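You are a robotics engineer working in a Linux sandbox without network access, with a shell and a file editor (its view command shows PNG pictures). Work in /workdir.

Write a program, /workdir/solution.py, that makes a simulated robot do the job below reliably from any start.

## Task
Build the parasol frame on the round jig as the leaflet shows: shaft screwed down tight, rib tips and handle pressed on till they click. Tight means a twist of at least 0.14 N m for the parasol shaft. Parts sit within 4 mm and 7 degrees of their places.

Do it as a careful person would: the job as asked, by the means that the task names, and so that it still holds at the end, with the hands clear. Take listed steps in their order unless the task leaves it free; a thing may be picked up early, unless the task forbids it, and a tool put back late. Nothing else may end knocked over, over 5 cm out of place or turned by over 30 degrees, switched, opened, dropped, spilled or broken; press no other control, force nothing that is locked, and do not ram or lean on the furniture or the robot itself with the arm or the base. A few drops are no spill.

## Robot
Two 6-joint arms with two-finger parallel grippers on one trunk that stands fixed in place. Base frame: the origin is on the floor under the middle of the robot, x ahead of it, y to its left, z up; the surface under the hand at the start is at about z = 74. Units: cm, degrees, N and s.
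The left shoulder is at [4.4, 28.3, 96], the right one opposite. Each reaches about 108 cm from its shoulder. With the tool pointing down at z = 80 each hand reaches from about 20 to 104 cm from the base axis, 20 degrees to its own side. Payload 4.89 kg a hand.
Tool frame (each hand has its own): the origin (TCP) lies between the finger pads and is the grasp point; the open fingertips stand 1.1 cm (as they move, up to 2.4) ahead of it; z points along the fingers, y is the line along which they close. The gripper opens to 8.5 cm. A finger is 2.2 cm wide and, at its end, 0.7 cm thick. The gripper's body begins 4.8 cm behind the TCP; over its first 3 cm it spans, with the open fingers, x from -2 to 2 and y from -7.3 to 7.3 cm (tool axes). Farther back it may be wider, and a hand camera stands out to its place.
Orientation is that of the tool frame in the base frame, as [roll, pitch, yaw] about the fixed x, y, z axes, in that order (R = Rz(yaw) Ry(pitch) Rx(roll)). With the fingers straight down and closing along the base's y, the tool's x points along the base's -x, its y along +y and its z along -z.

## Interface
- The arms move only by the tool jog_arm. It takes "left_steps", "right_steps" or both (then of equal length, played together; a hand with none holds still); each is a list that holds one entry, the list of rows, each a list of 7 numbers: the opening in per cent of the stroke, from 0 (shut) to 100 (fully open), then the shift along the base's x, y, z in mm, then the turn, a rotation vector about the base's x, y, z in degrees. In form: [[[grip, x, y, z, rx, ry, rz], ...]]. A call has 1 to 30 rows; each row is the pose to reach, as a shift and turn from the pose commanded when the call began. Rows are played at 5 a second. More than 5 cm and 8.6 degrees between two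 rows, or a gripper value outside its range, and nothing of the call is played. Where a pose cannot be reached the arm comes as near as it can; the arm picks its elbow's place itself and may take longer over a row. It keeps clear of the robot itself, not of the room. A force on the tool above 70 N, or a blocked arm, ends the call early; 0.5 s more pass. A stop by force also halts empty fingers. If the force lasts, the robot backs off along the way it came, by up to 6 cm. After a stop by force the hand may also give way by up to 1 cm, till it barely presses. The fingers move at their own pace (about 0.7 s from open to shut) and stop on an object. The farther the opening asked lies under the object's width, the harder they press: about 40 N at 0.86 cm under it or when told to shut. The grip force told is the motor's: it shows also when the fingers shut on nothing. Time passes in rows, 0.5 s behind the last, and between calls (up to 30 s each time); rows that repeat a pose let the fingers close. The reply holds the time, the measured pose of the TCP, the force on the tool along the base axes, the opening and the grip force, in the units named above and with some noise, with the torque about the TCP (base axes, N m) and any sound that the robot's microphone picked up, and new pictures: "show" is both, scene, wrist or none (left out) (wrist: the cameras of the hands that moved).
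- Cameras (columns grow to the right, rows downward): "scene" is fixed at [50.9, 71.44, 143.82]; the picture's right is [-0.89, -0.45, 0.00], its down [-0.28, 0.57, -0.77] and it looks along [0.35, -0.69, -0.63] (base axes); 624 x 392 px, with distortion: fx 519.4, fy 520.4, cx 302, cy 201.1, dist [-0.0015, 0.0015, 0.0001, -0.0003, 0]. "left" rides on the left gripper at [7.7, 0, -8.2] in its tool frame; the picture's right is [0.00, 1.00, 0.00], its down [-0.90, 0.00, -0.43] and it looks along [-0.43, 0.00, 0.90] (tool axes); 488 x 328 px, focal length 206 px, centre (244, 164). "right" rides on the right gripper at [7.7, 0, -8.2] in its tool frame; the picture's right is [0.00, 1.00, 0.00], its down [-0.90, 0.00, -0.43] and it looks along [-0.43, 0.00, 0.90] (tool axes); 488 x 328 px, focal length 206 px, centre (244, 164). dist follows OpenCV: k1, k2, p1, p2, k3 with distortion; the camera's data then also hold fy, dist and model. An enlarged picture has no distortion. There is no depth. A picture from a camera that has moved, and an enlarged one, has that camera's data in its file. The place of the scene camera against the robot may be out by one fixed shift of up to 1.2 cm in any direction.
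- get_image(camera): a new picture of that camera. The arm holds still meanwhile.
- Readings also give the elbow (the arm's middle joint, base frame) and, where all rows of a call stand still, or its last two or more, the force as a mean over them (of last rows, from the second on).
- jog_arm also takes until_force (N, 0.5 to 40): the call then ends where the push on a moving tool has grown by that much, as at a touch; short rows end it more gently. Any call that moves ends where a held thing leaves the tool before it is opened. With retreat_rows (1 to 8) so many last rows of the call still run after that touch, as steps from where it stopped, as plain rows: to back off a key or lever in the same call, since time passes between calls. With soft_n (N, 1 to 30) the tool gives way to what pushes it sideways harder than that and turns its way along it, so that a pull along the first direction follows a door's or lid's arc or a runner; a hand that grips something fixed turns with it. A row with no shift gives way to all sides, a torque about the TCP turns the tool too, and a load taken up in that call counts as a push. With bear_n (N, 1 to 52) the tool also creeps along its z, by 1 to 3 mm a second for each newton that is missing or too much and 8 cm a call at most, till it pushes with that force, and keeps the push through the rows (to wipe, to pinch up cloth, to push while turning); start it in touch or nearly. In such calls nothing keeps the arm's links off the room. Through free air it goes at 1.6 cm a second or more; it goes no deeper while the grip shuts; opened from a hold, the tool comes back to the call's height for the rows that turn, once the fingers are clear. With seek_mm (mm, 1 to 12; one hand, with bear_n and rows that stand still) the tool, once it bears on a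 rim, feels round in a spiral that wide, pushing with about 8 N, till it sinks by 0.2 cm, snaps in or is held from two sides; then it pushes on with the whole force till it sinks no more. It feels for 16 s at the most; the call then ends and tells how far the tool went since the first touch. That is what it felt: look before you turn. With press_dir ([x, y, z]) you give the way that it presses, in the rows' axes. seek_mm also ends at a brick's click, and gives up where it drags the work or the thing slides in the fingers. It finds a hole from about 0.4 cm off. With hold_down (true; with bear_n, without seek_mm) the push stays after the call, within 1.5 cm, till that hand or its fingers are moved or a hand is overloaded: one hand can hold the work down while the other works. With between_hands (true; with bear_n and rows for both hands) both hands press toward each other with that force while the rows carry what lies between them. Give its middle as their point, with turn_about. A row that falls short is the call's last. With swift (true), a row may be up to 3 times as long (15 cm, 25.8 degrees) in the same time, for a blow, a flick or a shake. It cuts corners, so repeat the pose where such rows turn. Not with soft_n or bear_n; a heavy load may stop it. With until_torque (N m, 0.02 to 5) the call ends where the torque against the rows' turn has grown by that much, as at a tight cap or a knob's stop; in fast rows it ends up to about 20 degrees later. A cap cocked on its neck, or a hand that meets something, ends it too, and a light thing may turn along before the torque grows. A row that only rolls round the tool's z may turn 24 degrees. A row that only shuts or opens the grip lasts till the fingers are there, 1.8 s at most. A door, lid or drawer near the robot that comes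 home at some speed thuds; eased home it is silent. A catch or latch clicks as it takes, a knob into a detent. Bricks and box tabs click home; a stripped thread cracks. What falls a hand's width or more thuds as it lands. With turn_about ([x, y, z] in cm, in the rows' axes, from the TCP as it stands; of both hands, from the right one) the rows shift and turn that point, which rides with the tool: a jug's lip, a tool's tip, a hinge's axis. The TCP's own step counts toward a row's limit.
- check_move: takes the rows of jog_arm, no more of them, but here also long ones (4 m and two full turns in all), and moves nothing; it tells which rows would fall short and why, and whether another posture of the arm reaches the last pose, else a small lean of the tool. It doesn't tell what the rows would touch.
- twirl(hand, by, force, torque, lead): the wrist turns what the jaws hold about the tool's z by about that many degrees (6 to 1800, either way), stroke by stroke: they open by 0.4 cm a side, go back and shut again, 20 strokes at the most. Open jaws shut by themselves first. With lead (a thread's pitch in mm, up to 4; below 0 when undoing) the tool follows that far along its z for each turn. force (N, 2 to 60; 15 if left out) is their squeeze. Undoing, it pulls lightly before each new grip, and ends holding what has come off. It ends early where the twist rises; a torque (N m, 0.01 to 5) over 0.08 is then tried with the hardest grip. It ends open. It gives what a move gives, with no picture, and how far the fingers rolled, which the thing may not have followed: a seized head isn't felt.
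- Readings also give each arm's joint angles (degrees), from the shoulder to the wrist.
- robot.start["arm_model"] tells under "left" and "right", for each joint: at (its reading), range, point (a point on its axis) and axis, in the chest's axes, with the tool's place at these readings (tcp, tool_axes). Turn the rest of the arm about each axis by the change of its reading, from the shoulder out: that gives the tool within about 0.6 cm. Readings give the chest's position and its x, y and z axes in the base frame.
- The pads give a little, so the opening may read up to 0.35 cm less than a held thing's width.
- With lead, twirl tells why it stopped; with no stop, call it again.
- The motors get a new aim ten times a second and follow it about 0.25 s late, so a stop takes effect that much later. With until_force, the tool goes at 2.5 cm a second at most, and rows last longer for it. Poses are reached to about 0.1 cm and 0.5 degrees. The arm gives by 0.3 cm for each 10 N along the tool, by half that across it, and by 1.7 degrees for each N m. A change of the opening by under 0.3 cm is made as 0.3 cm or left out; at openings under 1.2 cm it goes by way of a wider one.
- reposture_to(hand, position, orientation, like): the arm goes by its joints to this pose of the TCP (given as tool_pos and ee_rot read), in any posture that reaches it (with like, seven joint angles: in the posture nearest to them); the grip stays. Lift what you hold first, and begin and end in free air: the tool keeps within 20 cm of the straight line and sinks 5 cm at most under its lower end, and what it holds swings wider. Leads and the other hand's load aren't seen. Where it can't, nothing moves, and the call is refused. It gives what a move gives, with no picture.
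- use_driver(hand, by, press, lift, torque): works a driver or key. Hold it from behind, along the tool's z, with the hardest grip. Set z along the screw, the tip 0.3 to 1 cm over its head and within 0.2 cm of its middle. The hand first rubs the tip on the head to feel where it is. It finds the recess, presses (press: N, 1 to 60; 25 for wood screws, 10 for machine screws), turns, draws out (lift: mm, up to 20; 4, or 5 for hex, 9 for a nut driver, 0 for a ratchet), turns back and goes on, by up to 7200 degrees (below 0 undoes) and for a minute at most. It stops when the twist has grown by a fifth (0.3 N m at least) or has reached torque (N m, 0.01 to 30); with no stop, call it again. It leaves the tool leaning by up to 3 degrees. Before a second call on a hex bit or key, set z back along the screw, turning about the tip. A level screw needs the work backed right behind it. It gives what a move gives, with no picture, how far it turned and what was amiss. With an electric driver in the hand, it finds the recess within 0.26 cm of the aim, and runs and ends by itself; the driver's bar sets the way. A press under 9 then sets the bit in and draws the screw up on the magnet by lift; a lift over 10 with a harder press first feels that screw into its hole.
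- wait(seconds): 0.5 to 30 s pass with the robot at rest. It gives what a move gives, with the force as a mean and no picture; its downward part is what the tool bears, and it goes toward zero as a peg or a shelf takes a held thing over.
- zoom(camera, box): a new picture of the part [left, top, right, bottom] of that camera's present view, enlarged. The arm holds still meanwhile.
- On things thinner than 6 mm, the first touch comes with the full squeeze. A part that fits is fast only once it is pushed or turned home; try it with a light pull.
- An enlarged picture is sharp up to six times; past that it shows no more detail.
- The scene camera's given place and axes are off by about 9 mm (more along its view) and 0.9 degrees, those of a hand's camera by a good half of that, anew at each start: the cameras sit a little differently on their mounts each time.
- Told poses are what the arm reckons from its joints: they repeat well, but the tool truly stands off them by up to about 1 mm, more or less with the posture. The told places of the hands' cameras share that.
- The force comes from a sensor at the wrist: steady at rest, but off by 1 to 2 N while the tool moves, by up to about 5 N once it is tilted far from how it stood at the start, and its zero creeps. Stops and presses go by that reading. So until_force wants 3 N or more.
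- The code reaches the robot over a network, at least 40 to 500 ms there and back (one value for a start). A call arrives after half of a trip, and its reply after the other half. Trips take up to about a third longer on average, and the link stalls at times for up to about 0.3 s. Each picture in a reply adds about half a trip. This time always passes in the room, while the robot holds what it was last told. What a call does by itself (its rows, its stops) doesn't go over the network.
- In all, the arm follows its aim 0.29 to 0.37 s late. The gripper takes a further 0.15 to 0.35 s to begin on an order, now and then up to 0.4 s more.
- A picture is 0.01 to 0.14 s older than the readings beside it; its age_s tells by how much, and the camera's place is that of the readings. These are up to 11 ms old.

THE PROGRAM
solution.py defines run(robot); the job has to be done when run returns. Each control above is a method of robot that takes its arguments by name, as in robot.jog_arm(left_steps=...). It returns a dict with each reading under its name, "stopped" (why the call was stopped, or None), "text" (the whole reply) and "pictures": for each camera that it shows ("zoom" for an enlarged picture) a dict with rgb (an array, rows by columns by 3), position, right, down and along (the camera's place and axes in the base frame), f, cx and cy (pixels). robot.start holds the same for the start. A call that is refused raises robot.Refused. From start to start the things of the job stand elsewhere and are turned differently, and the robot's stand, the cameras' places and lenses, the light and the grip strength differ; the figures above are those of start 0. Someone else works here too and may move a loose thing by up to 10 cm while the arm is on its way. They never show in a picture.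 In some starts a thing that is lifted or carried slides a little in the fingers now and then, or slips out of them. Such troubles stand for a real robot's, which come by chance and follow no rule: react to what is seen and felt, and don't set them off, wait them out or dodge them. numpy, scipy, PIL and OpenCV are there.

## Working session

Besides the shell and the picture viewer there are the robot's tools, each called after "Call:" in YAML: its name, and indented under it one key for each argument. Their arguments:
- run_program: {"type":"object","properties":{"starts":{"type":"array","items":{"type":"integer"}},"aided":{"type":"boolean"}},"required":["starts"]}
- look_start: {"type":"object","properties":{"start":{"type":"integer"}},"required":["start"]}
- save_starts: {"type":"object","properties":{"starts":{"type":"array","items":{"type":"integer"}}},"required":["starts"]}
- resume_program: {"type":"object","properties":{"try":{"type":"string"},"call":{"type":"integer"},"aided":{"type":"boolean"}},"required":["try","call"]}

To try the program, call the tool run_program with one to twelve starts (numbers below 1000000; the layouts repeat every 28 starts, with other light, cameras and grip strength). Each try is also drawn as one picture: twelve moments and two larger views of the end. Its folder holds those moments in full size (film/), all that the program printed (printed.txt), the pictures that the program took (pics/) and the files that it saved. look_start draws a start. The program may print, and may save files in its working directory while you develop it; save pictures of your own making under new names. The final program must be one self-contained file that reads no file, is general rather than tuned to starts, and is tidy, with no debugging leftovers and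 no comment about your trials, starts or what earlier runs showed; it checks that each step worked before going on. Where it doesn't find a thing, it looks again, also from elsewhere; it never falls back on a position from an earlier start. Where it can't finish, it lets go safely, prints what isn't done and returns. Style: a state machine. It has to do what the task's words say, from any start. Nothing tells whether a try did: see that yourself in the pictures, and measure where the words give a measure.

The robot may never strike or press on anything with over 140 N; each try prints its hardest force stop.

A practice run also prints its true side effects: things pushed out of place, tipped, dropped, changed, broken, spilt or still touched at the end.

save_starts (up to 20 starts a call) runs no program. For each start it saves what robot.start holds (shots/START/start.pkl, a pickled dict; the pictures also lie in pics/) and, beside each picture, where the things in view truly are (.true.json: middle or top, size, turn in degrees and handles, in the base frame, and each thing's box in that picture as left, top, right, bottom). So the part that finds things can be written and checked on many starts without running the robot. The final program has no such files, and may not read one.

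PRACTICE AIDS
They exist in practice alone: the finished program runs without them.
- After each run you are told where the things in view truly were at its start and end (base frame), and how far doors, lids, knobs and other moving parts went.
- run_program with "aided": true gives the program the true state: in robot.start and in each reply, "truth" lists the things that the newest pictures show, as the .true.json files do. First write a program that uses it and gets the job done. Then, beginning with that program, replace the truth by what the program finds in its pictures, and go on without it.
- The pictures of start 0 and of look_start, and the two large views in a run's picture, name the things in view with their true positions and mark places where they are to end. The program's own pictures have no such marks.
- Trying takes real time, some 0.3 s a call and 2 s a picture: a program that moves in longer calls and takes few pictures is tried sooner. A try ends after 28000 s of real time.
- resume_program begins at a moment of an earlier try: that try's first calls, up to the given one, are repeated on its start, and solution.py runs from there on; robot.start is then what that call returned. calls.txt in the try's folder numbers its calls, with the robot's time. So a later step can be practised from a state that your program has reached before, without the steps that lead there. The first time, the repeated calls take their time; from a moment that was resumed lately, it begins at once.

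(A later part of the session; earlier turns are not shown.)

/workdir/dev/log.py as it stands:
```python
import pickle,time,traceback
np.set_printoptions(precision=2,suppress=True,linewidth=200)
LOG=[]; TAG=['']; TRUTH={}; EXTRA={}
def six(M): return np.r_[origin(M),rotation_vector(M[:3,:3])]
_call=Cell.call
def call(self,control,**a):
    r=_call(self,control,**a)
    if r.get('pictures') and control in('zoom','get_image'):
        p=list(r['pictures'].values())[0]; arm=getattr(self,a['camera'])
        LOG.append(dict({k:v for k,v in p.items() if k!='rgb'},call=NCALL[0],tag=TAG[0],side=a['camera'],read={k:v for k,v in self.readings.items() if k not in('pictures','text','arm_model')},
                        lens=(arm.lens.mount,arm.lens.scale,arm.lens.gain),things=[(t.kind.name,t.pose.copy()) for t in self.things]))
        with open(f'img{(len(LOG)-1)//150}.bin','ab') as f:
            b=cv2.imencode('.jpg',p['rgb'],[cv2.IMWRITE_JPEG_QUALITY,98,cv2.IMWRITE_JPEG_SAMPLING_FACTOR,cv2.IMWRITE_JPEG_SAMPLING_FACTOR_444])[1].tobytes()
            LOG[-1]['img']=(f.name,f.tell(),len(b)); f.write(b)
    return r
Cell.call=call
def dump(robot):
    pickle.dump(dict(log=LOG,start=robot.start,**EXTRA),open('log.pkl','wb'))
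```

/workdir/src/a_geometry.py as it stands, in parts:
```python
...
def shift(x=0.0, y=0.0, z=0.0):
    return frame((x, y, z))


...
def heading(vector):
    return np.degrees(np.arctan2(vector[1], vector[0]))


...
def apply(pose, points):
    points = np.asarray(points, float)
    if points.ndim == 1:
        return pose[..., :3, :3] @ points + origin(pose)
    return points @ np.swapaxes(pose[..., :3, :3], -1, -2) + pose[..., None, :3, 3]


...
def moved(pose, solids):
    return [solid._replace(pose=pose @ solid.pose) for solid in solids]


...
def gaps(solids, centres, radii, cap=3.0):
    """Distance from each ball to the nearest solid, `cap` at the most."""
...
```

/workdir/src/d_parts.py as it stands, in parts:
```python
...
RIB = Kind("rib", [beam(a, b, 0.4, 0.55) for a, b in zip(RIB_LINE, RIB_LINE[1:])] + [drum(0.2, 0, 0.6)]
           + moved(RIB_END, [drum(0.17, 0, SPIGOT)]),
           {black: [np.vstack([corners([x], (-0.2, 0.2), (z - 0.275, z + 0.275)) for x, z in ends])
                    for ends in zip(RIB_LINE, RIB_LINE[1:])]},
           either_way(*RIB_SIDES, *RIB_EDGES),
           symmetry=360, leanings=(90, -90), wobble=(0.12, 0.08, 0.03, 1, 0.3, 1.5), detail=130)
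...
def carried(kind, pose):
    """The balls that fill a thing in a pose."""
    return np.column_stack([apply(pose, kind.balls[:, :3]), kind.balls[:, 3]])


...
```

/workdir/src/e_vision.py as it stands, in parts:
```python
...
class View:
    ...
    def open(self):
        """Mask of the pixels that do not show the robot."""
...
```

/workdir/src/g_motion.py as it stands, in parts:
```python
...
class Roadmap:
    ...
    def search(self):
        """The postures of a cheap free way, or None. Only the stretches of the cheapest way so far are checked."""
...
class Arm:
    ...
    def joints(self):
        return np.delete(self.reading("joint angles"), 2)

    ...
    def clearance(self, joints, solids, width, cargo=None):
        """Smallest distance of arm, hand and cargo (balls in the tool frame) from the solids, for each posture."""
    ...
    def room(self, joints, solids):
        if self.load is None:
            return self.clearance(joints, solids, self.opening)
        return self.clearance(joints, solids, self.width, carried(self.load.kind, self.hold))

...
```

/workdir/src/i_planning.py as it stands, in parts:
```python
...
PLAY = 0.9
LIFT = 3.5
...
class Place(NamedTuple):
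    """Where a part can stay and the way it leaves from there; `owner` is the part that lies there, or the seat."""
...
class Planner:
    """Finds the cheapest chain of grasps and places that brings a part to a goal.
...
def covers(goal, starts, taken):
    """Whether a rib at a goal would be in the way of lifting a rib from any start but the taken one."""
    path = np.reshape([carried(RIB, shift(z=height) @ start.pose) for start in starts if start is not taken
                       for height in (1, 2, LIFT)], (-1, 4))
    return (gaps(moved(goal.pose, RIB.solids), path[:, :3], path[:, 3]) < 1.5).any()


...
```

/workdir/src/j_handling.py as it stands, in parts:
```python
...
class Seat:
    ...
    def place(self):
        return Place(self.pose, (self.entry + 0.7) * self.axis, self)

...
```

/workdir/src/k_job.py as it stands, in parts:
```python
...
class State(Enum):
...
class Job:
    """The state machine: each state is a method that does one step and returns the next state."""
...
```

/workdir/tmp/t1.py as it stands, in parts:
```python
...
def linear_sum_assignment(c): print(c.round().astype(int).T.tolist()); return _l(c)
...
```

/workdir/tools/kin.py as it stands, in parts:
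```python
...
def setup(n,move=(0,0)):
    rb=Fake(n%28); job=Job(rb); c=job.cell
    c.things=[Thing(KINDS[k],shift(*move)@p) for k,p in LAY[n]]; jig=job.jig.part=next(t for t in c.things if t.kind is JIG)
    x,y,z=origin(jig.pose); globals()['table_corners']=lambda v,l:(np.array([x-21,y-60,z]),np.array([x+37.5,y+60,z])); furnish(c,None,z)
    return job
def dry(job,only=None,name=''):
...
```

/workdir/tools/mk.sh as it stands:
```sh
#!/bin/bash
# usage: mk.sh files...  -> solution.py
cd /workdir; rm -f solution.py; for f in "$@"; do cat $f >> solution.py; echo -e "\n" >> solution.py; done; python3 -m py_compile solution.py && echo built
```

```bash
cd /workdir && cat tmp/k1.txt tmp/k2.txt | sed 's/ e[0-9]* / /g' | cut -c1-620; ps aux | grep kin.py | head
```

```text
The parasol frame is built.
== 4 jig [92. -4.] t=1148 cpu=59 rown:r1 20>20 -113 | rib:l2 40>40 -30 | rib:r2 40>40 30 | rib:l5 0>0 150 | rib:r2 20>20 -90 | rib:l3 10>10 150 | rib:l3 30>30 90 | rib:l4 10>10 -150 | rib:l2 40>40 -30 | rib:l3 10>10 150 | disc:r0 20>20 67 | haft:r1 20>20 67 | nner:r0 30>30 67 | ndle:r0 16>80 67 |  tip:r1 1>1 table |  tip:r0 21>61 -30 |  tip:r1 1>1 table |  tip:l0 21>61 30 |  tip:r1 1>1 table |  tip:r0 9>19 -90 |  tip:r1 1>1 table |  tip:r0 1>49 90 |  tip:r1 1>1 table |  tip:r0 9>12 -150 |  tip:r1 1>1 table |  tip:r0 9>12 150
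The parasol frame is built.
== 0 jig [82.  1.] t=1004 cpu=57 rown:l1 0>0 -110 | rib:l2 10>10 -30 | rib:l2 10>10 30 | rib:l2 10>10 -90 | rib:l3 0>0 150 | rib:l2 0>0 90 | rib:l2 0>0 -150 | disc:r0 20>20 70 | haft:r2 10>10 70 | nner:r0 30>30 70 | ndle:r0 17>70 70 |  tip:r1 1>1 table |  tip:r0 1>26 -30 |  tip:l1 15>1 table |  tip:l0 1>26 30 |  tip:r1 1>1 table |  tip:r0 1>22 -90 |  tip:r1 1>1 table |  tip:r0 1>26 90 |  tip:r1 15>1 table |  tip:r0 1>22 -150 |  tip:r1 15>1 table |  tip:r0 1>22 150
The parasol frame is built.
== 1 jig [82. -4.] t=987 cpu=62 rown:r2 0>0 -95 | rib:l3 0>0 150 | rib:l2 20>20 30 | rib:l2 20>20 -90 | rib:l2 20>20 -30 | rib:l2 0>0 -150 | rib:l2 0>0 90 | disc:r0 30>30 85 | haft:r1 0>0 85 | nner:r0 20>20 85 | ndle:r0 27>60 85 |  tip:r1 1>1 table |  tip:r0 1>26 -30 |  tip:r1 1>1 table |  tip:l0 1>37 30 |  tip:r1 1>1 table |  tip:r0 1>22 -90 |  tip:r1 1>1 table |  tip:r0 1>26 90 |  tip:r1 15>1 table |  tip:r0 1>22 -150 |  tip:r1 15>1 table |  tip:r0 1>22 150
The parasol frame is built.
== 2 jig [82. -9.] t=1043 cpu=60 rown:r1 0>0 176 | rib:l2 30>30 -30 | rib:r2 20>20 -90 | rib:r2 20>20 30 | rib:l2 10>10 -150 | rib:l2 10>10 90 | rib:l3 0>0 150 | disc:r0 0>0 -4 | haft:r2 10>10 -4 | nner:r0 30>30 -4 | ndle:r0 33>33 table | ndle:r0 17>70 -4 |  tip:r1 1>1 table |  tip:r0 1>26 -30 |  tip:r1 1>1 table |  tip:l0 1>37 30 |  tip:r1 1>1 table |  tip:r0 1>22 -90 |  tip:r1 1>1 table |  tip:r0 1>22 90 |  tip:r1 1>1 table |  tip:r0 1>22 -150 |  tip:r1 15>1 table |  tip:r0 1>22 150
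The parasol frame is built.
== 3 jig [82.  1.] t=1021 cpu=59 rown:r1 23>20 -6 | rib:l2 10>10 150 | rib:l2 10>10 -30 | rib:l2 10>10 30 | rib:l2 10>10 -90 | rib:l2 0>0 90 | rib:l2 0>0 -150 | disc:r0 0>0 174 | haft:r2 10>10 174 | nner:r0 30>30 174 | ndle:r0 17>70 174 |  tip:r1 1>1 table |  tip:l0 1>27 30 |  tip:r1 1>1 table |  tip:r0 1>27 -30 |  tip:r1 1>1 table |  tip:r0 1>26 90 |  tip:r1 1>1 table |  tip:r0 1>22 -90 |  tip:r1 15>1 table |  tip:r0 1>22 150 |  tip:r1 15>1 table |  tip:r0 1>22 -150
The parasol frame is built.
== 5 jig [82. -9.] t=1016 cpu=54 rown:r0 20>20 -9 | rib:r2 10>10 30 | rib:l2 10>10 90 | rib:l2 10>10 -150 | rib:r2 0>0 -30 | rib:r2 0>0 150 | rib:r2 0>0 -90 | disc:r0 0>0 171 | haft:r2 10>10 171 | nner:r0 30>30 171 | ndle:l0 22>70 171 |  tip:r1 1>1 table |  tip:r0 31>59 30 |  tip:r1 1>1 table |  tip:r0 1>26 -30 |  tip:r1 1>1 table |  tip:r0 1>22 90 |  tip:r1 1>1 table |  tip:r0 9>12 -90 |  tip:r1 1>1 table |  tip:r0 1>22 150 |  tip:r1 1>1 table |  tip:r0 1>22 -150
The parasol frame is built.
== 6 jig [82. -9.] t=1010 cpu=62 rown:r0 10>10 41 | rib:l3 0>0 150 | rib:r2 10>10 -30 | rib:l2 10>10 90 | rib:r2 10>10 -90 | rib:l2 10>10 -150 | rib:r2 10>10 30 | disc:r0 10>10 -139 | haft:r1 20>20 -139 | nner:r0 30>30 -139 | ndle:r0 7>80 -139 |  tip:r1 1>1 table |  tip:r0 1>27 -30 |  tip:r1 1>1 table |  tip:l0 21>45 30 |  tip:r1 1>1 table |  tip:r0 1>22 -90 |  tip:r1 1>1 table |  tip:r0 1>22 90 |  tip:r1 1>1 table |  tip:r0 1>22 -150 |  tip:r1 15>1 table |  tip:r0 1>22 150
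agent     3607  0.0  0.0   4320  2668 ?        S    23:07   0:00 grep kin.py
```

```bash
cd /workdir && kill 3450; cat > tmp/k7.py <<'E'
exec(open('tools/kin.py').read().split("if __name__")[0])
job=setup(7); _p=Job.pick; n=[0]
def pick(s):
    arm,g,a,b=s.leg; J=s.jig.part.middle; print(arm.side,(apply(a.pose,RIB.middle)-J).round(),'->',(apply(b.pose,RIB.middle)-J).round(),type(b.owner).__name__,flush=True); n[0]+=1
    if n[0]>14: sys.exit()
    return _p(s)
Job.pick=pick
_h=hardest_pair
def hardest_pair(cell,starts,goals):
    J=job.jig.part.middle
    print(np.array([[min(Planner(cell, RIB, [start], [], [goal]).cost, 50)*(-1)**int(covers(goal,starts,start)) for goal in goals] for start in starts]).round(), [round(heading(apply(g.pose,RIB.middle)-J)) for g in goals])
    return _h(cell,starts,goals)
dry(job,['rib'])
E
OMP_NUM_THREADS=1 timeout 200 python3 tmp/k7.py
```

```text
[[6. 6. 6. 5. 5. 7.]
 [6. 6. 6. 5. 5. 7.]
 [6. 6. 6. 5. 5. 6.]
 [6. 6. 6. 5. 5. 5.]
 [6. 6. 6. 5. 5. 6.]
 [6. 6. 6. 5. 5. 5.]] [-30, 30, -90, 90, -150, 150]
left [-0. 24.  1.] -> [ 0. -9.  3.] Seat
[[6. 6. 5. 5. 7.]
 [6. 6. 5. 5. 7.]
 [6. 6. 5. 5. 6.]
 [6. 6. 5. 5. 6.]
 [6. 6. 5. 5. 5.]] [-30, 30, 90, -150, 150]
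left [-3. 33.  1.] -> [8. 5. 3.] Seat
[[6. 5. 5. 7.]
 [6. 5. 5. 6.]
 [6. 5. 5. 6.]
 [6. 5. 5. 5.]] [-30, 90, -150, 150]
left [-4. 36.  1.] -> [ 8. -5.  3.] Seat
[[5. 5. 6.]
 [5. 5. 6.]
 [5. 5. 5.]] [90, -150, 150]
left [-2. 30.  1.] -> [-0.  9.  3.] Seat
[[ 5.  6.]
 [12. 13.]] [-150, 150]
left [-0.  9.  3.] -> [-8. -5.  3.] Seat
[[5. 6.]
 [5. 5.]] [90, 150]
left [-1. 27.  1.] -> [-0.  9.  3.] Seat
[[13.]] [150]
left [-8. -5.  3.] -> [-8.  5.  3.] Seat
[[12.]] [-150]
left [-8.  5.  3.] -> [-8. -5.  3.] Seat
[[13.]] [150]
left [-8. -5.  3.] -> [-8.  5.  3.] Seat
[[12.]] [-150]
left [-8.  5.  3.] -> [-8. -5.  3.] Seat
[[13.]] [150]
left [-8. -5.  3.] -> [-8.  5.  3.] Seat
[[12.]] [-150]
left [-8.  5.  3.] -> [-8. -5.  3.] Seat
[[13.]] [150]
left [-8. -5.  3.] -> [-8.  5.  3.] Seat
[[12.]] [-150]
left [-8.  5.  3.] -> [-8. -5.  3.] Seat
[[13.]] [150]
left [-8. -5.  3.] -> [-8.  5.  3.] Seat
```

```bash
cd /workdir && tools/e <<'E'
sub('i_',('def covers','def plan_offer'),'''def room_left(goal, starts, taken):
    """How much of `ELBOW_ROOM` a rib at a goal would leave round the ribs at all starts but the taken one."""
    others = np.reshape([carried(RIB, shift(z=LIFT / 2) @ start.pose) for start in starts if start is not taken], (-1, 4))
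    return gaps(moved(goal.pose, RIB.solids), others[:, :3], others[:, 3], ELBOW_ROOM).min(initial=ELBOW_ROOM)


def hardest_pair(cell, starts, goals):
    """Shares out the ribs among their seats; of the pairs that leave the most room, tells the hardest to join."""
    costs = np.array([[min(Planner(cell, RIB, [start], [], [goal]).cost, 50) for goal in goals] for start in starts])
    rated = [((room_left(goals[j], starts, starts[i]), costs[i, j]), starts[i], goals[j])
             for i, j in zip(*linear_sum_assignment(costs))]
    return max(rated, key=itemgetter(0))[1:]


''','HANDLING_COST = 2.5','ELBOW_ROOM = 6.0\nHANDLING_COST = 2.5')
sub('k_',('''        start, goal = hardest_pair''','''    def replan'''),'''        cell = self.cell
        start, goal = hardest_pair(cell, starts, goals)
        between = [place._replace(cost=ELBOW_ROOM - room_left(place, starts, start)) for place in goals]
        spares = [Place(rib.part.pose, owner=rib.part) for rib in self.ribs if rib.part and not start.owner.stray]
        spares = [spare._replace(cost=2 * Planner(cell, RIB, [start], [], [spare]).cost) for spare in spares]
        return (Planner(cell, RIB, [start] + spares, between, [goal]).first_leg
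                or Planner(cell, RIB, [start], [], [start]).first_leg)

''','''        while state is not State.FINISH:
            try:''','''        for _ in range(MOST_STEPS):
            if state is State.FINISH:
                break
            try:''','SETBACKS_PER_PART = 8\n','MOST_STEPS = 600\nSETBACKS_PER_PART = 8\n')
E
(OMP_NUM_THREADS=1 timeout 500 python3 tools/kin.py rib 4 0 1 2 3 5 6 4,0,5 0,10,0 1,10,0 > tmp/k1.txt & OMP_NUM_THREADS=1 timeout 500 python3 tools/kin.py rib 7 8 9 10 11 12 13 3,10,0 5,10,0 7,5,0 > tmp/k2.txt; wait); cat tmp/k1.txt tmp/k2.txt | sed 's/ e[0-9]* / /g' | cut -c1-420
```

```text
The parasol frame is built.
== 4 jig [92. -4.] t=466 cpu=23 rib:l2 40>40 -30 | rib:r2 40>40 30 | rib:l5 0>0 150 | rib:r2 20>20 -90 | rib:l4 10>10 -150 | rib:l3 10>10 150 | rib:l3 30>30 90 | rib:l2 40>40 -30 | rib:l3 10>10 150
The parasol frame is built.
== 0 jig [82.  1.] t=324 cpu=15 rib:l2 10>10 -30 | rib:l2 10>10 30 | rib:l2 10>10 -90 | rib:l3 0>0 150 | rib:l2 0>0 90 | rib:l2 0>0 -150
The parasol frame is built.
== 1 jig [82. -4.] t=321 cpu=15 rib:l3 0>0 150 | rib:l2 20>20 30 | rib:l2 20>20 -90 | rib:l2 20>20 -30 | rib:l2 0>0 -150 | rib:l2 0>0 90
The parasol frame is built.
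== 2 jig [82. -9.] t=331 cpu=17 rib:l2 30>30 -30 | rib:r2 20>20 -90 | rib:r2 20>20 30 | rib:l2 10>10 -150 | rib:l2 10>10 90 | rib:l3 0>0 150
The parasol frame is built.
== 3 jig [82.  1.] t=328 cpu=15 rib:l2 10>10 150 | rib:l2 10>10 -30 | rib:l2 10>10 30 | rib:l2 10>10 -90 | rib:l2 0>0 90 | rib:l2 0>0 -150
The parasol frame is built.
== 5 jig [82. -9.] t=350 cpu=16 rib:r2 10>10 30 | rib:l2 10>10 -150 | rib:r2 0>0 -30 | rib:r2 0>0 150 | rib:r2 0>0 -90 | rib:l2 10>10 90
The parasol frame is built.
== 6 jig [82. -9.] t=326 cpu=18 rib:l3 0>0 150 | rib:r2 10>10 -30 | rib:l2 10>10 90 | rib:r2 10>10 -90 | rib:l2 10>10 -150 | rib:r2 10>10 30
The parasol frame is built.
== 4,0,5 jig [92.  1.] t=331 cpu=15 rib:l2 40>40 -90 | rib:l2 40>40 30 | rib:l2 30>30 -30 | rib:l2 10>10 -150 | rib:l2 20>20 90 | rib:l3 10>10 150
The parasol frame is built.
== 0,10,0 jig [92.  1.] t=327 cpu=14 rib:l2 40>40 -90 | rib:l2 40>40 30 | rib:l2 30>30 -30 | rib:l2 10>10 -150 | rib:l4 10>10 90 | rib:l3 10>10 150
The parasol frame is built.
== 1,10,0 jig [92. -4.] t=510 cpu=22 rib:l2 40>40 -30 | rib:r2 40>40 90 | rib:l2 40>40 -30 | rib:l4 0>0 150 | rib:r2 40>40 30 | rib:r2 20>20 -90 | rib:l2 0>0 150 | rib:r3 10>10 -150 | rib:l4 0>0 150 | rib:l2 40>40 -30
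The parasol frame is built.
== 7 jig [87.  1.] t=326 cpu=15 rib:l2 30>30 -90 | rib:l2 30>30 30 | rib:l2 20>20 -30 | rib:l3 0>0 150 | rib:l2 10>10 90 | rib:l2 0>0 -150
The parasol frame is built.
== 8 jig [87.  1.] t=363 cpu=15 rib:l2 30>30 -90 | rib:l2 30>30 30 | rib:l2 20>20 -30 | rib:l2 10>10 90 | rib:l2 0>0 -150 | rib:l3 0>0 150
The parasol frame is built.
== 9 jig [87.  1.] t=333 cpu=15 rib:l2 30>30 -90 | rib:l2 30>30 30 | rib:l2 20>20 -30 | rib:l2 0>0 90 | rib:l2 0>0 -150 | rib:l3 0>0 150
The parasol frame is built.
== 10 jig [87. -9.] t=341 cpu=17 rib:r2 20>20 -90 | rib:r2 30>30 -30 | rib:l2 20>20 -150 | rib:r2 30>30 30 | rib:l2 20>20 90 | rib:l3 10>10 150
The parasol frame is built.
== 11 jig [ 87. -14.] t=363 cpu=18 rib:l2 40>40 -30 | rib:r2 40>40 30 | rib:l2 20>20 90 | rib:r2 30>30 -90 | rib:r2 20>20 150 | rib:r3 10>10 -150
The parasol frame is built.
== 12 jig [82. -4.] t=316 cpu=15 rib:l2 20>20 30 | rib:l2 20>20 -30 | rib:l2 20>20 -90 | rib:l2 0>0 -150 | rib:l3 0>0 150 | rib:l2 0>0 90
The parasol frame is built.
== 13 jig [87.  1.] t=349 cpu=16 rib:l2 10>10 150 | rib:l2 30>30 -90 | rib:l2 30>30 30 | rib:l2 20>20 -30 | rib:l2 10>10 90 | rib:l2 0>0 -150
The parasol frame is built.
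== 3,10,0 jig [92.  1.] t=339 cpu=14 rib:l2 40>40 -90 | rib:l2 10>10 90 | rib:l2 40>40 30 | rib:l2 30>30 -30 | rib:l4 0>0 150 | rib:l2 10>10 -150
The parasol frame is built.
== 5,10,0 jig [92. -9.] t=314 cpu=14 rib:r2 0>0 -90 | rib:r5 10>10 -150 | rib:r2 30>30 90 | rib:r2 30>30 -30 | rib:l3 10>10 150 | rib:r2 30>30 30
The parasol frame is built.
== 7,5,0 jig [92.  1.] t=328 cpu=14 rib:l2 40>40 -90 | rib:l2 40>40 30 | rib:l2 30>30 -30 | rib:l2 10>10 -150 | rib:l3 0>0 150 | rib:l4 10>10 90
```

```bash
cd /workdir && awk '/^SCREW/{f=1} f&&/^PLAN/{exit} f' runs/022_start97/trace.txt | cut -c1-130 | tail -42; for r in runs/022_*; do echo -n "$r: "; awk '/^SCREW/{f=1} f&&/^PLAN/{exit} f' $r/trace.txt | python3 -c "
import sys,re,numpy as np
L=[l for l in sys.stdin if ' F [' in l]; F=np.array([eval(re.search(r'F (\[.*?\])',l).group(1)) for l in L]); print(len(L),'max F',np.abs(F).max(0))"; done; grep -n -B22 "closed to 1.68" runs/022_start97/trace.txt | cut -c1-170
```

```text
     460 wait None pic 115
     461 wait None pic 115
     462 l 3  [87.32, 1.74, 94.23] F [2.0, -3.1, 0.2] M [0.3, 0.24, -0.21] w 3.77 0.0  
     463 l 7  [87.97, 4.42, 97.5] F [2.2, -3.2, -0.3] M [0.25, 0.27, -0.25] w 3.77 0.1  
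     464 l 8  [86.45, 3.97, 105.85] F [2.4, -2.5, -0.2] M [0.25, 0.32, -0.17] w 3.77 0.0  
     465 l 16  [83.77, 1.83, 110.79] F [1.4, 2.8, -0.4] M [-0.29, 0.19, -0.25] w 3.77 0.0  
     466 l 9  [77.94, 3.52, 96.92] F [0.5, 3.3, -0.3] M [-0.31, 0.09, -0.27] w 3.77 0.0  
     467 l 8  [83.8, 1.89, 86.79] F [1.3, 2.9, 0.4] M [-0.3, 0.24, -0.25] w 3.77 0.0  
     468 l 12 uf [86.42, 1.14, 83.58] F [1.0, 2.8, 0.0] M [-0.28, 0.17, -0.23] w 3.77 0.0  
     469 wait None pic 115
     470 wait None pic 115
     471 wait None pic 115
     472 l 3  [86.43, 1.17, 83.6] F [1.7, 3.9, 0.6] M [-0.21, 0.17, -0.17] w 1.99 44.2  
     473 l 3  [86.43, 1.2, 83.61] F [1.6, 3.9, -0.1] M [-0.3, 0.15, -0.08] w 1.99 43.5  
     474 wait None pic 115
     475 wait None pic 115
     476 wait None pic 115
     477 l 3  [86.45, 1.27, 83.61] F [1.2, 3.1, 0.1] M [-0.31, 0.25, 0.03] w 1.99 44.4  
     478 wait None pic 115
     479 wait None pic 115
     480 wait None pic 115
     481 l 3  [86.47, 1.31, 83.61] F [1.8, 2.7, 0.3] M [-0.17, 0.36, 0.06] w 1.99 44.1  
     482 wait None pic 115
     483 wait None pic 115
     484 wait None pic 115
     485 l 3  [86.52, 1.34, 83.61] F [1.4, 3.0, 0.3] M [-0.18, 0.25, 0.06] w 1.97 43.7  
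     486 wait None pic 115
     487 wait None pic 115
     488 wait None pic 115
     489 l 3  [86.52, 1.38, 83.61] F [4.3, 2.2, 0.1] M [-0.13, 0.24, 0.1] w 1.97 43.5  
     490 wait None pic 115
     491 wait None pic 115
     492 wait None pic 115
     493 wait None pic 115
     494 wait None pic 115
     495 wait None pic 115
     496 l 3  [86.5, 1.36, 83.59] F [1.9, 1.9, 0.3] M [-0.18, 0.29, -0.18] w 3.77 0.0  
     497 wait None pic 115
     498 wait None pic 115
     499 wait None pic 115
     500 l 3  [86.5, 1.36, 83.6] F [1.6, 1.9, 0.3] M [-0.2, 0.27, -0.17] w 4.68 0.1  
     501 l 7  [84.14, 2.69, 86.74] F [1.5, 2.3, -0.3] M [-0.25, 0.22, -0.21] w 4.68 0.0  
runs/022_start2: 74 max F [2.  1.4 2.5]
runs/022_start33: 117 max F [2.2 3.3 3.2]
runs/022_start39: 84 max F [2.8 5.1 4. ]
runs/022_start64: 63 max F [2.9 2.5 3.7]
runs/022_start66: 77 max F [2.7 1.9 3.8]
runs/022_start88: 67 max F [2.1 3.2 2.7]
runs/022_start92: 69 max F [2.4 2.  4.2]
runs/022_start94: 72 max F [2.9 1.4 3.9]
runs/022_start96: 88 max F [6.4 2.  4.3]
runs/022_start97: 64 max F [4.3 4.8 4.4]
868-  fit rib tip sup 0.92 seen 1.83 d [ 0.01  0.01 -0.   -0.1  -0.    0.07]
869-PLAN call 613 t 1657.1
870-  leg right rib tip w 2.55 c 1.3 lean 1.0 1.0 [ 72.32 -34.09  75.26] [ 81.86 -35.9   74.45]
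871-PICK call 613 t 1657.1
872-     614 l 22  [41.96, 30.02, 106.06] F [0.3, -0.3, 0.5] M [0.04, 0.07, -0.02] w 1.92 0.1  
873-     615 r 14  [89.06, -19.26, 88.53] F [2.7, 0.2, -1.6] M [0.09, 0.34, 0.14] w 3.53 0.0  
874-     616 r 11  [71.12, -34.12, 81.47] F [2.5, 0.4, -1.4] M [-0.06, 0.36, -0.01] w 3.53 0.1  
875-     617 zoom right pic 135
876-  fit rib tip sup 0.82 seen 1.00 d [ 0.02 -0.01  0.53  0.01 -1.39  0.01]
877-  fit rib tip sup 0.96 seen 1.00 d [-0.   -0.04  0.04  0.02  0.61  0.01]
878-PLAN call 617 t 1672.0
879-  leg right rib tip w 1.0 c 2.0 lean 9.0 43.0 [ 69.28 -34.15  75.34] [102.24  -7.8   82.25]
880-PICK call 617 t 1672.0
881-     618 r 7  [68.5, -32.58, 82.27] F [2.5, -0.1, -2.2] M [0.0, 0.36, -0.01] w 1.92 0.1  
882-     619 r 16  [70.29, -34.16, 81.77] F [1.8, 1.1, -2.1] M [-0.17, 0.22, -0.02] w 1.92 0.1  
883-     620 zoom right pic 136
884-  fit rib tip sup 0.95 seen 1.00 d [-0.01  0.05 -0.02  0.25  0.02  0.  ]
885-  fit rib tip sup 0.89 seen 1.00 d [-0.   -0.01  0.17 -0.05  0.03 -0.  ]
886-     621 r 11 uf [70.89, -34.04, 78.13] F [1.7, -0.1, -1.2] M [0.0, 0.21, 0.01] w 1.92 0.0  
887-     622 r 15 uf [70.92, -34.09, 77.37] F [2.3, 0.1, -1.2] M [-0.03, 0.26, 0.0] w 1.92 0.1  stopped in row 15 (right hand): the force on the tool changed by as mu
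888-     623 r 3  [70.91, -34.08, 77.39] F [1.8, 0.2, -0.9] M [-0.01, 0.3, -0.01] w 1.68 43.6  
889-     624 r 3  [70.91, -34.08, 77.39] F [2.3, -0.1, -1.8] M [-0.01, 0.28, 0.01] w 1.97 0.0  
890:  !! the fingers closed to 1.68 cm on the rib tip, which is 1.0 cm wide
```

```bash
cd /workdir && tools/e <<'E'
sub('i_','''            for postures in joints:
                if (free := room > 0).any():
                    room[free] = np.minimum(room[free], arm.clearance(postures[free], solids, width + PLAY))
''','''            for postures, opening in [(joints[0], width)] + [(postures, width + PLAY) for postures in joints]:
                if (free := room > 0).any():
                    room[free] = np.minimum(room[free], arm.clearance(postures[free], solids, opening))
''')
E
(OMP_NUM_THREADS=1 timeout 500 python3 tools/kin.py all 4 5 13 > tmp/k1.txt & OMP_NUM_THREADS=1 timeout 500 python3 tools/kin.py all 7 10 11 > tmp/k2.txt; wait); cat tmp/k1.txt tmp/k2.txt | sed 's/ e[0-9]* / /g' | cut -c1-620; tools/mk.sh src/*.py dev/log.py dev/j1.py; cp -r src bak/src_08; rm -rf runs/018_* runs/019_*; df -h /workdir | tail -1
```

```text
The parasol frame is built.
== 4 jig [92. -4.] t=1141 cpu=58 rown:r1 20>20 -113 | rib:l2 40>40 -30 | rib:r2 40>40 30 | rib:l5 0>0 150 | rib:r2 20>20 -90 | rib:l4 10>10 -150 | rib:l3 10>10 150 | rib:l3 30>30 90 | rib:l2 40>40 -30 | rib:l3 10>10 150 | disc:r0 20>20 67 | haft:r1 20>20 67 | nner:r0 30>30 67 | ndle:r0 16>80 67 |  tip:r1 1>1 table |  tip:r0 21>61 -30 |  tip:r1 1>1 table |  tip:l0 21>61 30 |  tip:r1 1>1 table |  tip:r0 1>26 -90 |  tip:r1 1>1 table |  tip:r0 1>49 90 |  tip:r1 1>1 table |  tip:r0 1>22 -150 |  tip:r1 1>1 table |  tip:r0 1>26 150
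The parasol frame is built.
== 5 jig [82. -9.] t=1049 cpu=50 rown:r0 20>20 -9 | rib:r2 10>10 30 | rib:l2 10>10 -150 | rib:r2 0>0 -30 | rib:r2 0>0 150 | rib:r2 0>0 -90 | rib:l2 10>10 90 | disc:r0 0>0 171 | haft:r2 10>10 171 | nner:r0 30>30 171 | ndle:l0 22>70 171 |  tip:r1 1>1 table |  tip:r0 31>59 30 |  tip:r1 1>1 table |  tip:r0 1>26 -30 |  tip:r1 1>1 table |  tip:r0 1>22 90 |  tip:r1 1>1 table |  tip:r0 1>22 -90 |  tip:r1 1>1 table |  tip:r0 1>22 150 |  tip:r1 1>1 table |  tip:r0 1>22 -150
The parasol frame is built.
== 13 jig [87.  1.] t=1035 cpu=52 rown:r2 10>10 -152 | rib:l2 10>10 150 | rib:l2 30>30 -90 | rib:l2 30>30 30 | rib:l2 20>20 -30 | rib:l2 10>10 90 | rib:l2 0>0 -150 | disc:r0 10>10 28 | haft:r2 30>30 28 | nner:r0 30>30 28 | ndle:r0 33>33 table | ndle:r0 37>50 28 |  tip:r1 1>1 table |  tip:l0 21>44 30 |  tip:r1 1>1 table |  tip:r0 1>49 -30 |  tip:r1 1>1 table |  tip:r0 1>36 90 |  tip:r1 1>1 table |  tip:r0 1>26 -90 |  tip:r1 15>1 table |  tip:r0 1>26 150 |  tip:r1 30>1 table |  tip:r0 1>22 -150
The parasol frame is built.
== 7 jig [87.  1.] t=1025 cpu=53 rown:r2 10>10 168 | rib:l2 30>30 -90 | rib:l2 30>30 30 | rib:l2 20>20 -30 | rib:l3 0>0 150 | rib:l2 10>10 90 | rib:l2 0>0 -150 | disc:l0 10>10 -12 | haft:r1 20>20 -12 | nner:r0 30>30 -12 | ndle:r0 17>70 -12 |  tip:r1 1>1 table |  tip:r0 1>49 -30 |  tip:r1 1>1 table |  tip:l0 21>51 30 |  tip:r1 1>1 table |  tip:r0 1>26 -90 |  tip:r1 1>1 table |  tip:l0 29>8 90 |  tip:r1 15>1 table |  tip:r0 1>22 -150 |  tip:r1 15>1 table |  tip:r0 1>26 150
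The parasol frame is built.
== 10 jig [87. -9.] t=1033 cpu=52 rown:r0 30>30 29 | rib:r2 20>20 -90 | rib:r2 30>30 -30 | rib:l2 20>20 -150 | rib:r2 30>30 30 | rib:l2 20>20 90 | rib:l3 10>10 150 | disc:r0 0>0 -151 | haft:r0 40>40 -151 | nner:r0 30>30 -151 | ndle:r0 15>90 -151 |  tip:r1 1>1 table |  tip:l0 11>55 30 |  tip:r1 1>1 table |  tip:r0 1>37 -30 |  tip:r1 1>1 table |  tip:r0 1>26 90 |  tip:r1 1>1 table |  tip:r0 1>22 -90 |  tip:r1 15>1 table |  tip:r0 1>22 150 |  tip:r1 15>1 table |  tip:r0 1>22 -150
The parasol frame is built.
== 11 jig [ 87. -14.] t=1018 cpu=55 rown:r2 0>0 -154 | rib:l2 40>40 -30 | rib:r2 40>40 30 | rib:l2 20>20 90 | rib:r2 30>30 -90 | rib:r2 20>20 150 | rib:r3 10>10 -150 | disc:r0 10>10 26 | haft:r2 30>30 26 | nner:r0 30>30 26 | ndle:r0 3>90 26 |  tip:r1 1>1 table |  tip:l0 21>61 30 |  tip:r1 1>1 table |  tip:r0 1>26 -30 |  tip:r1 1>1 table |  tip:r0 1>26 90 |  tip:r1 1>1 table |  tip:r0 1>22 -90 |  tip:r1 1>1 table |  tip:r0 1>22 150 |  tip:r1 1>1 table |  tip:r0 1>22 -150
built
/dev/vda        252G  3.1G   79G   4% /
```

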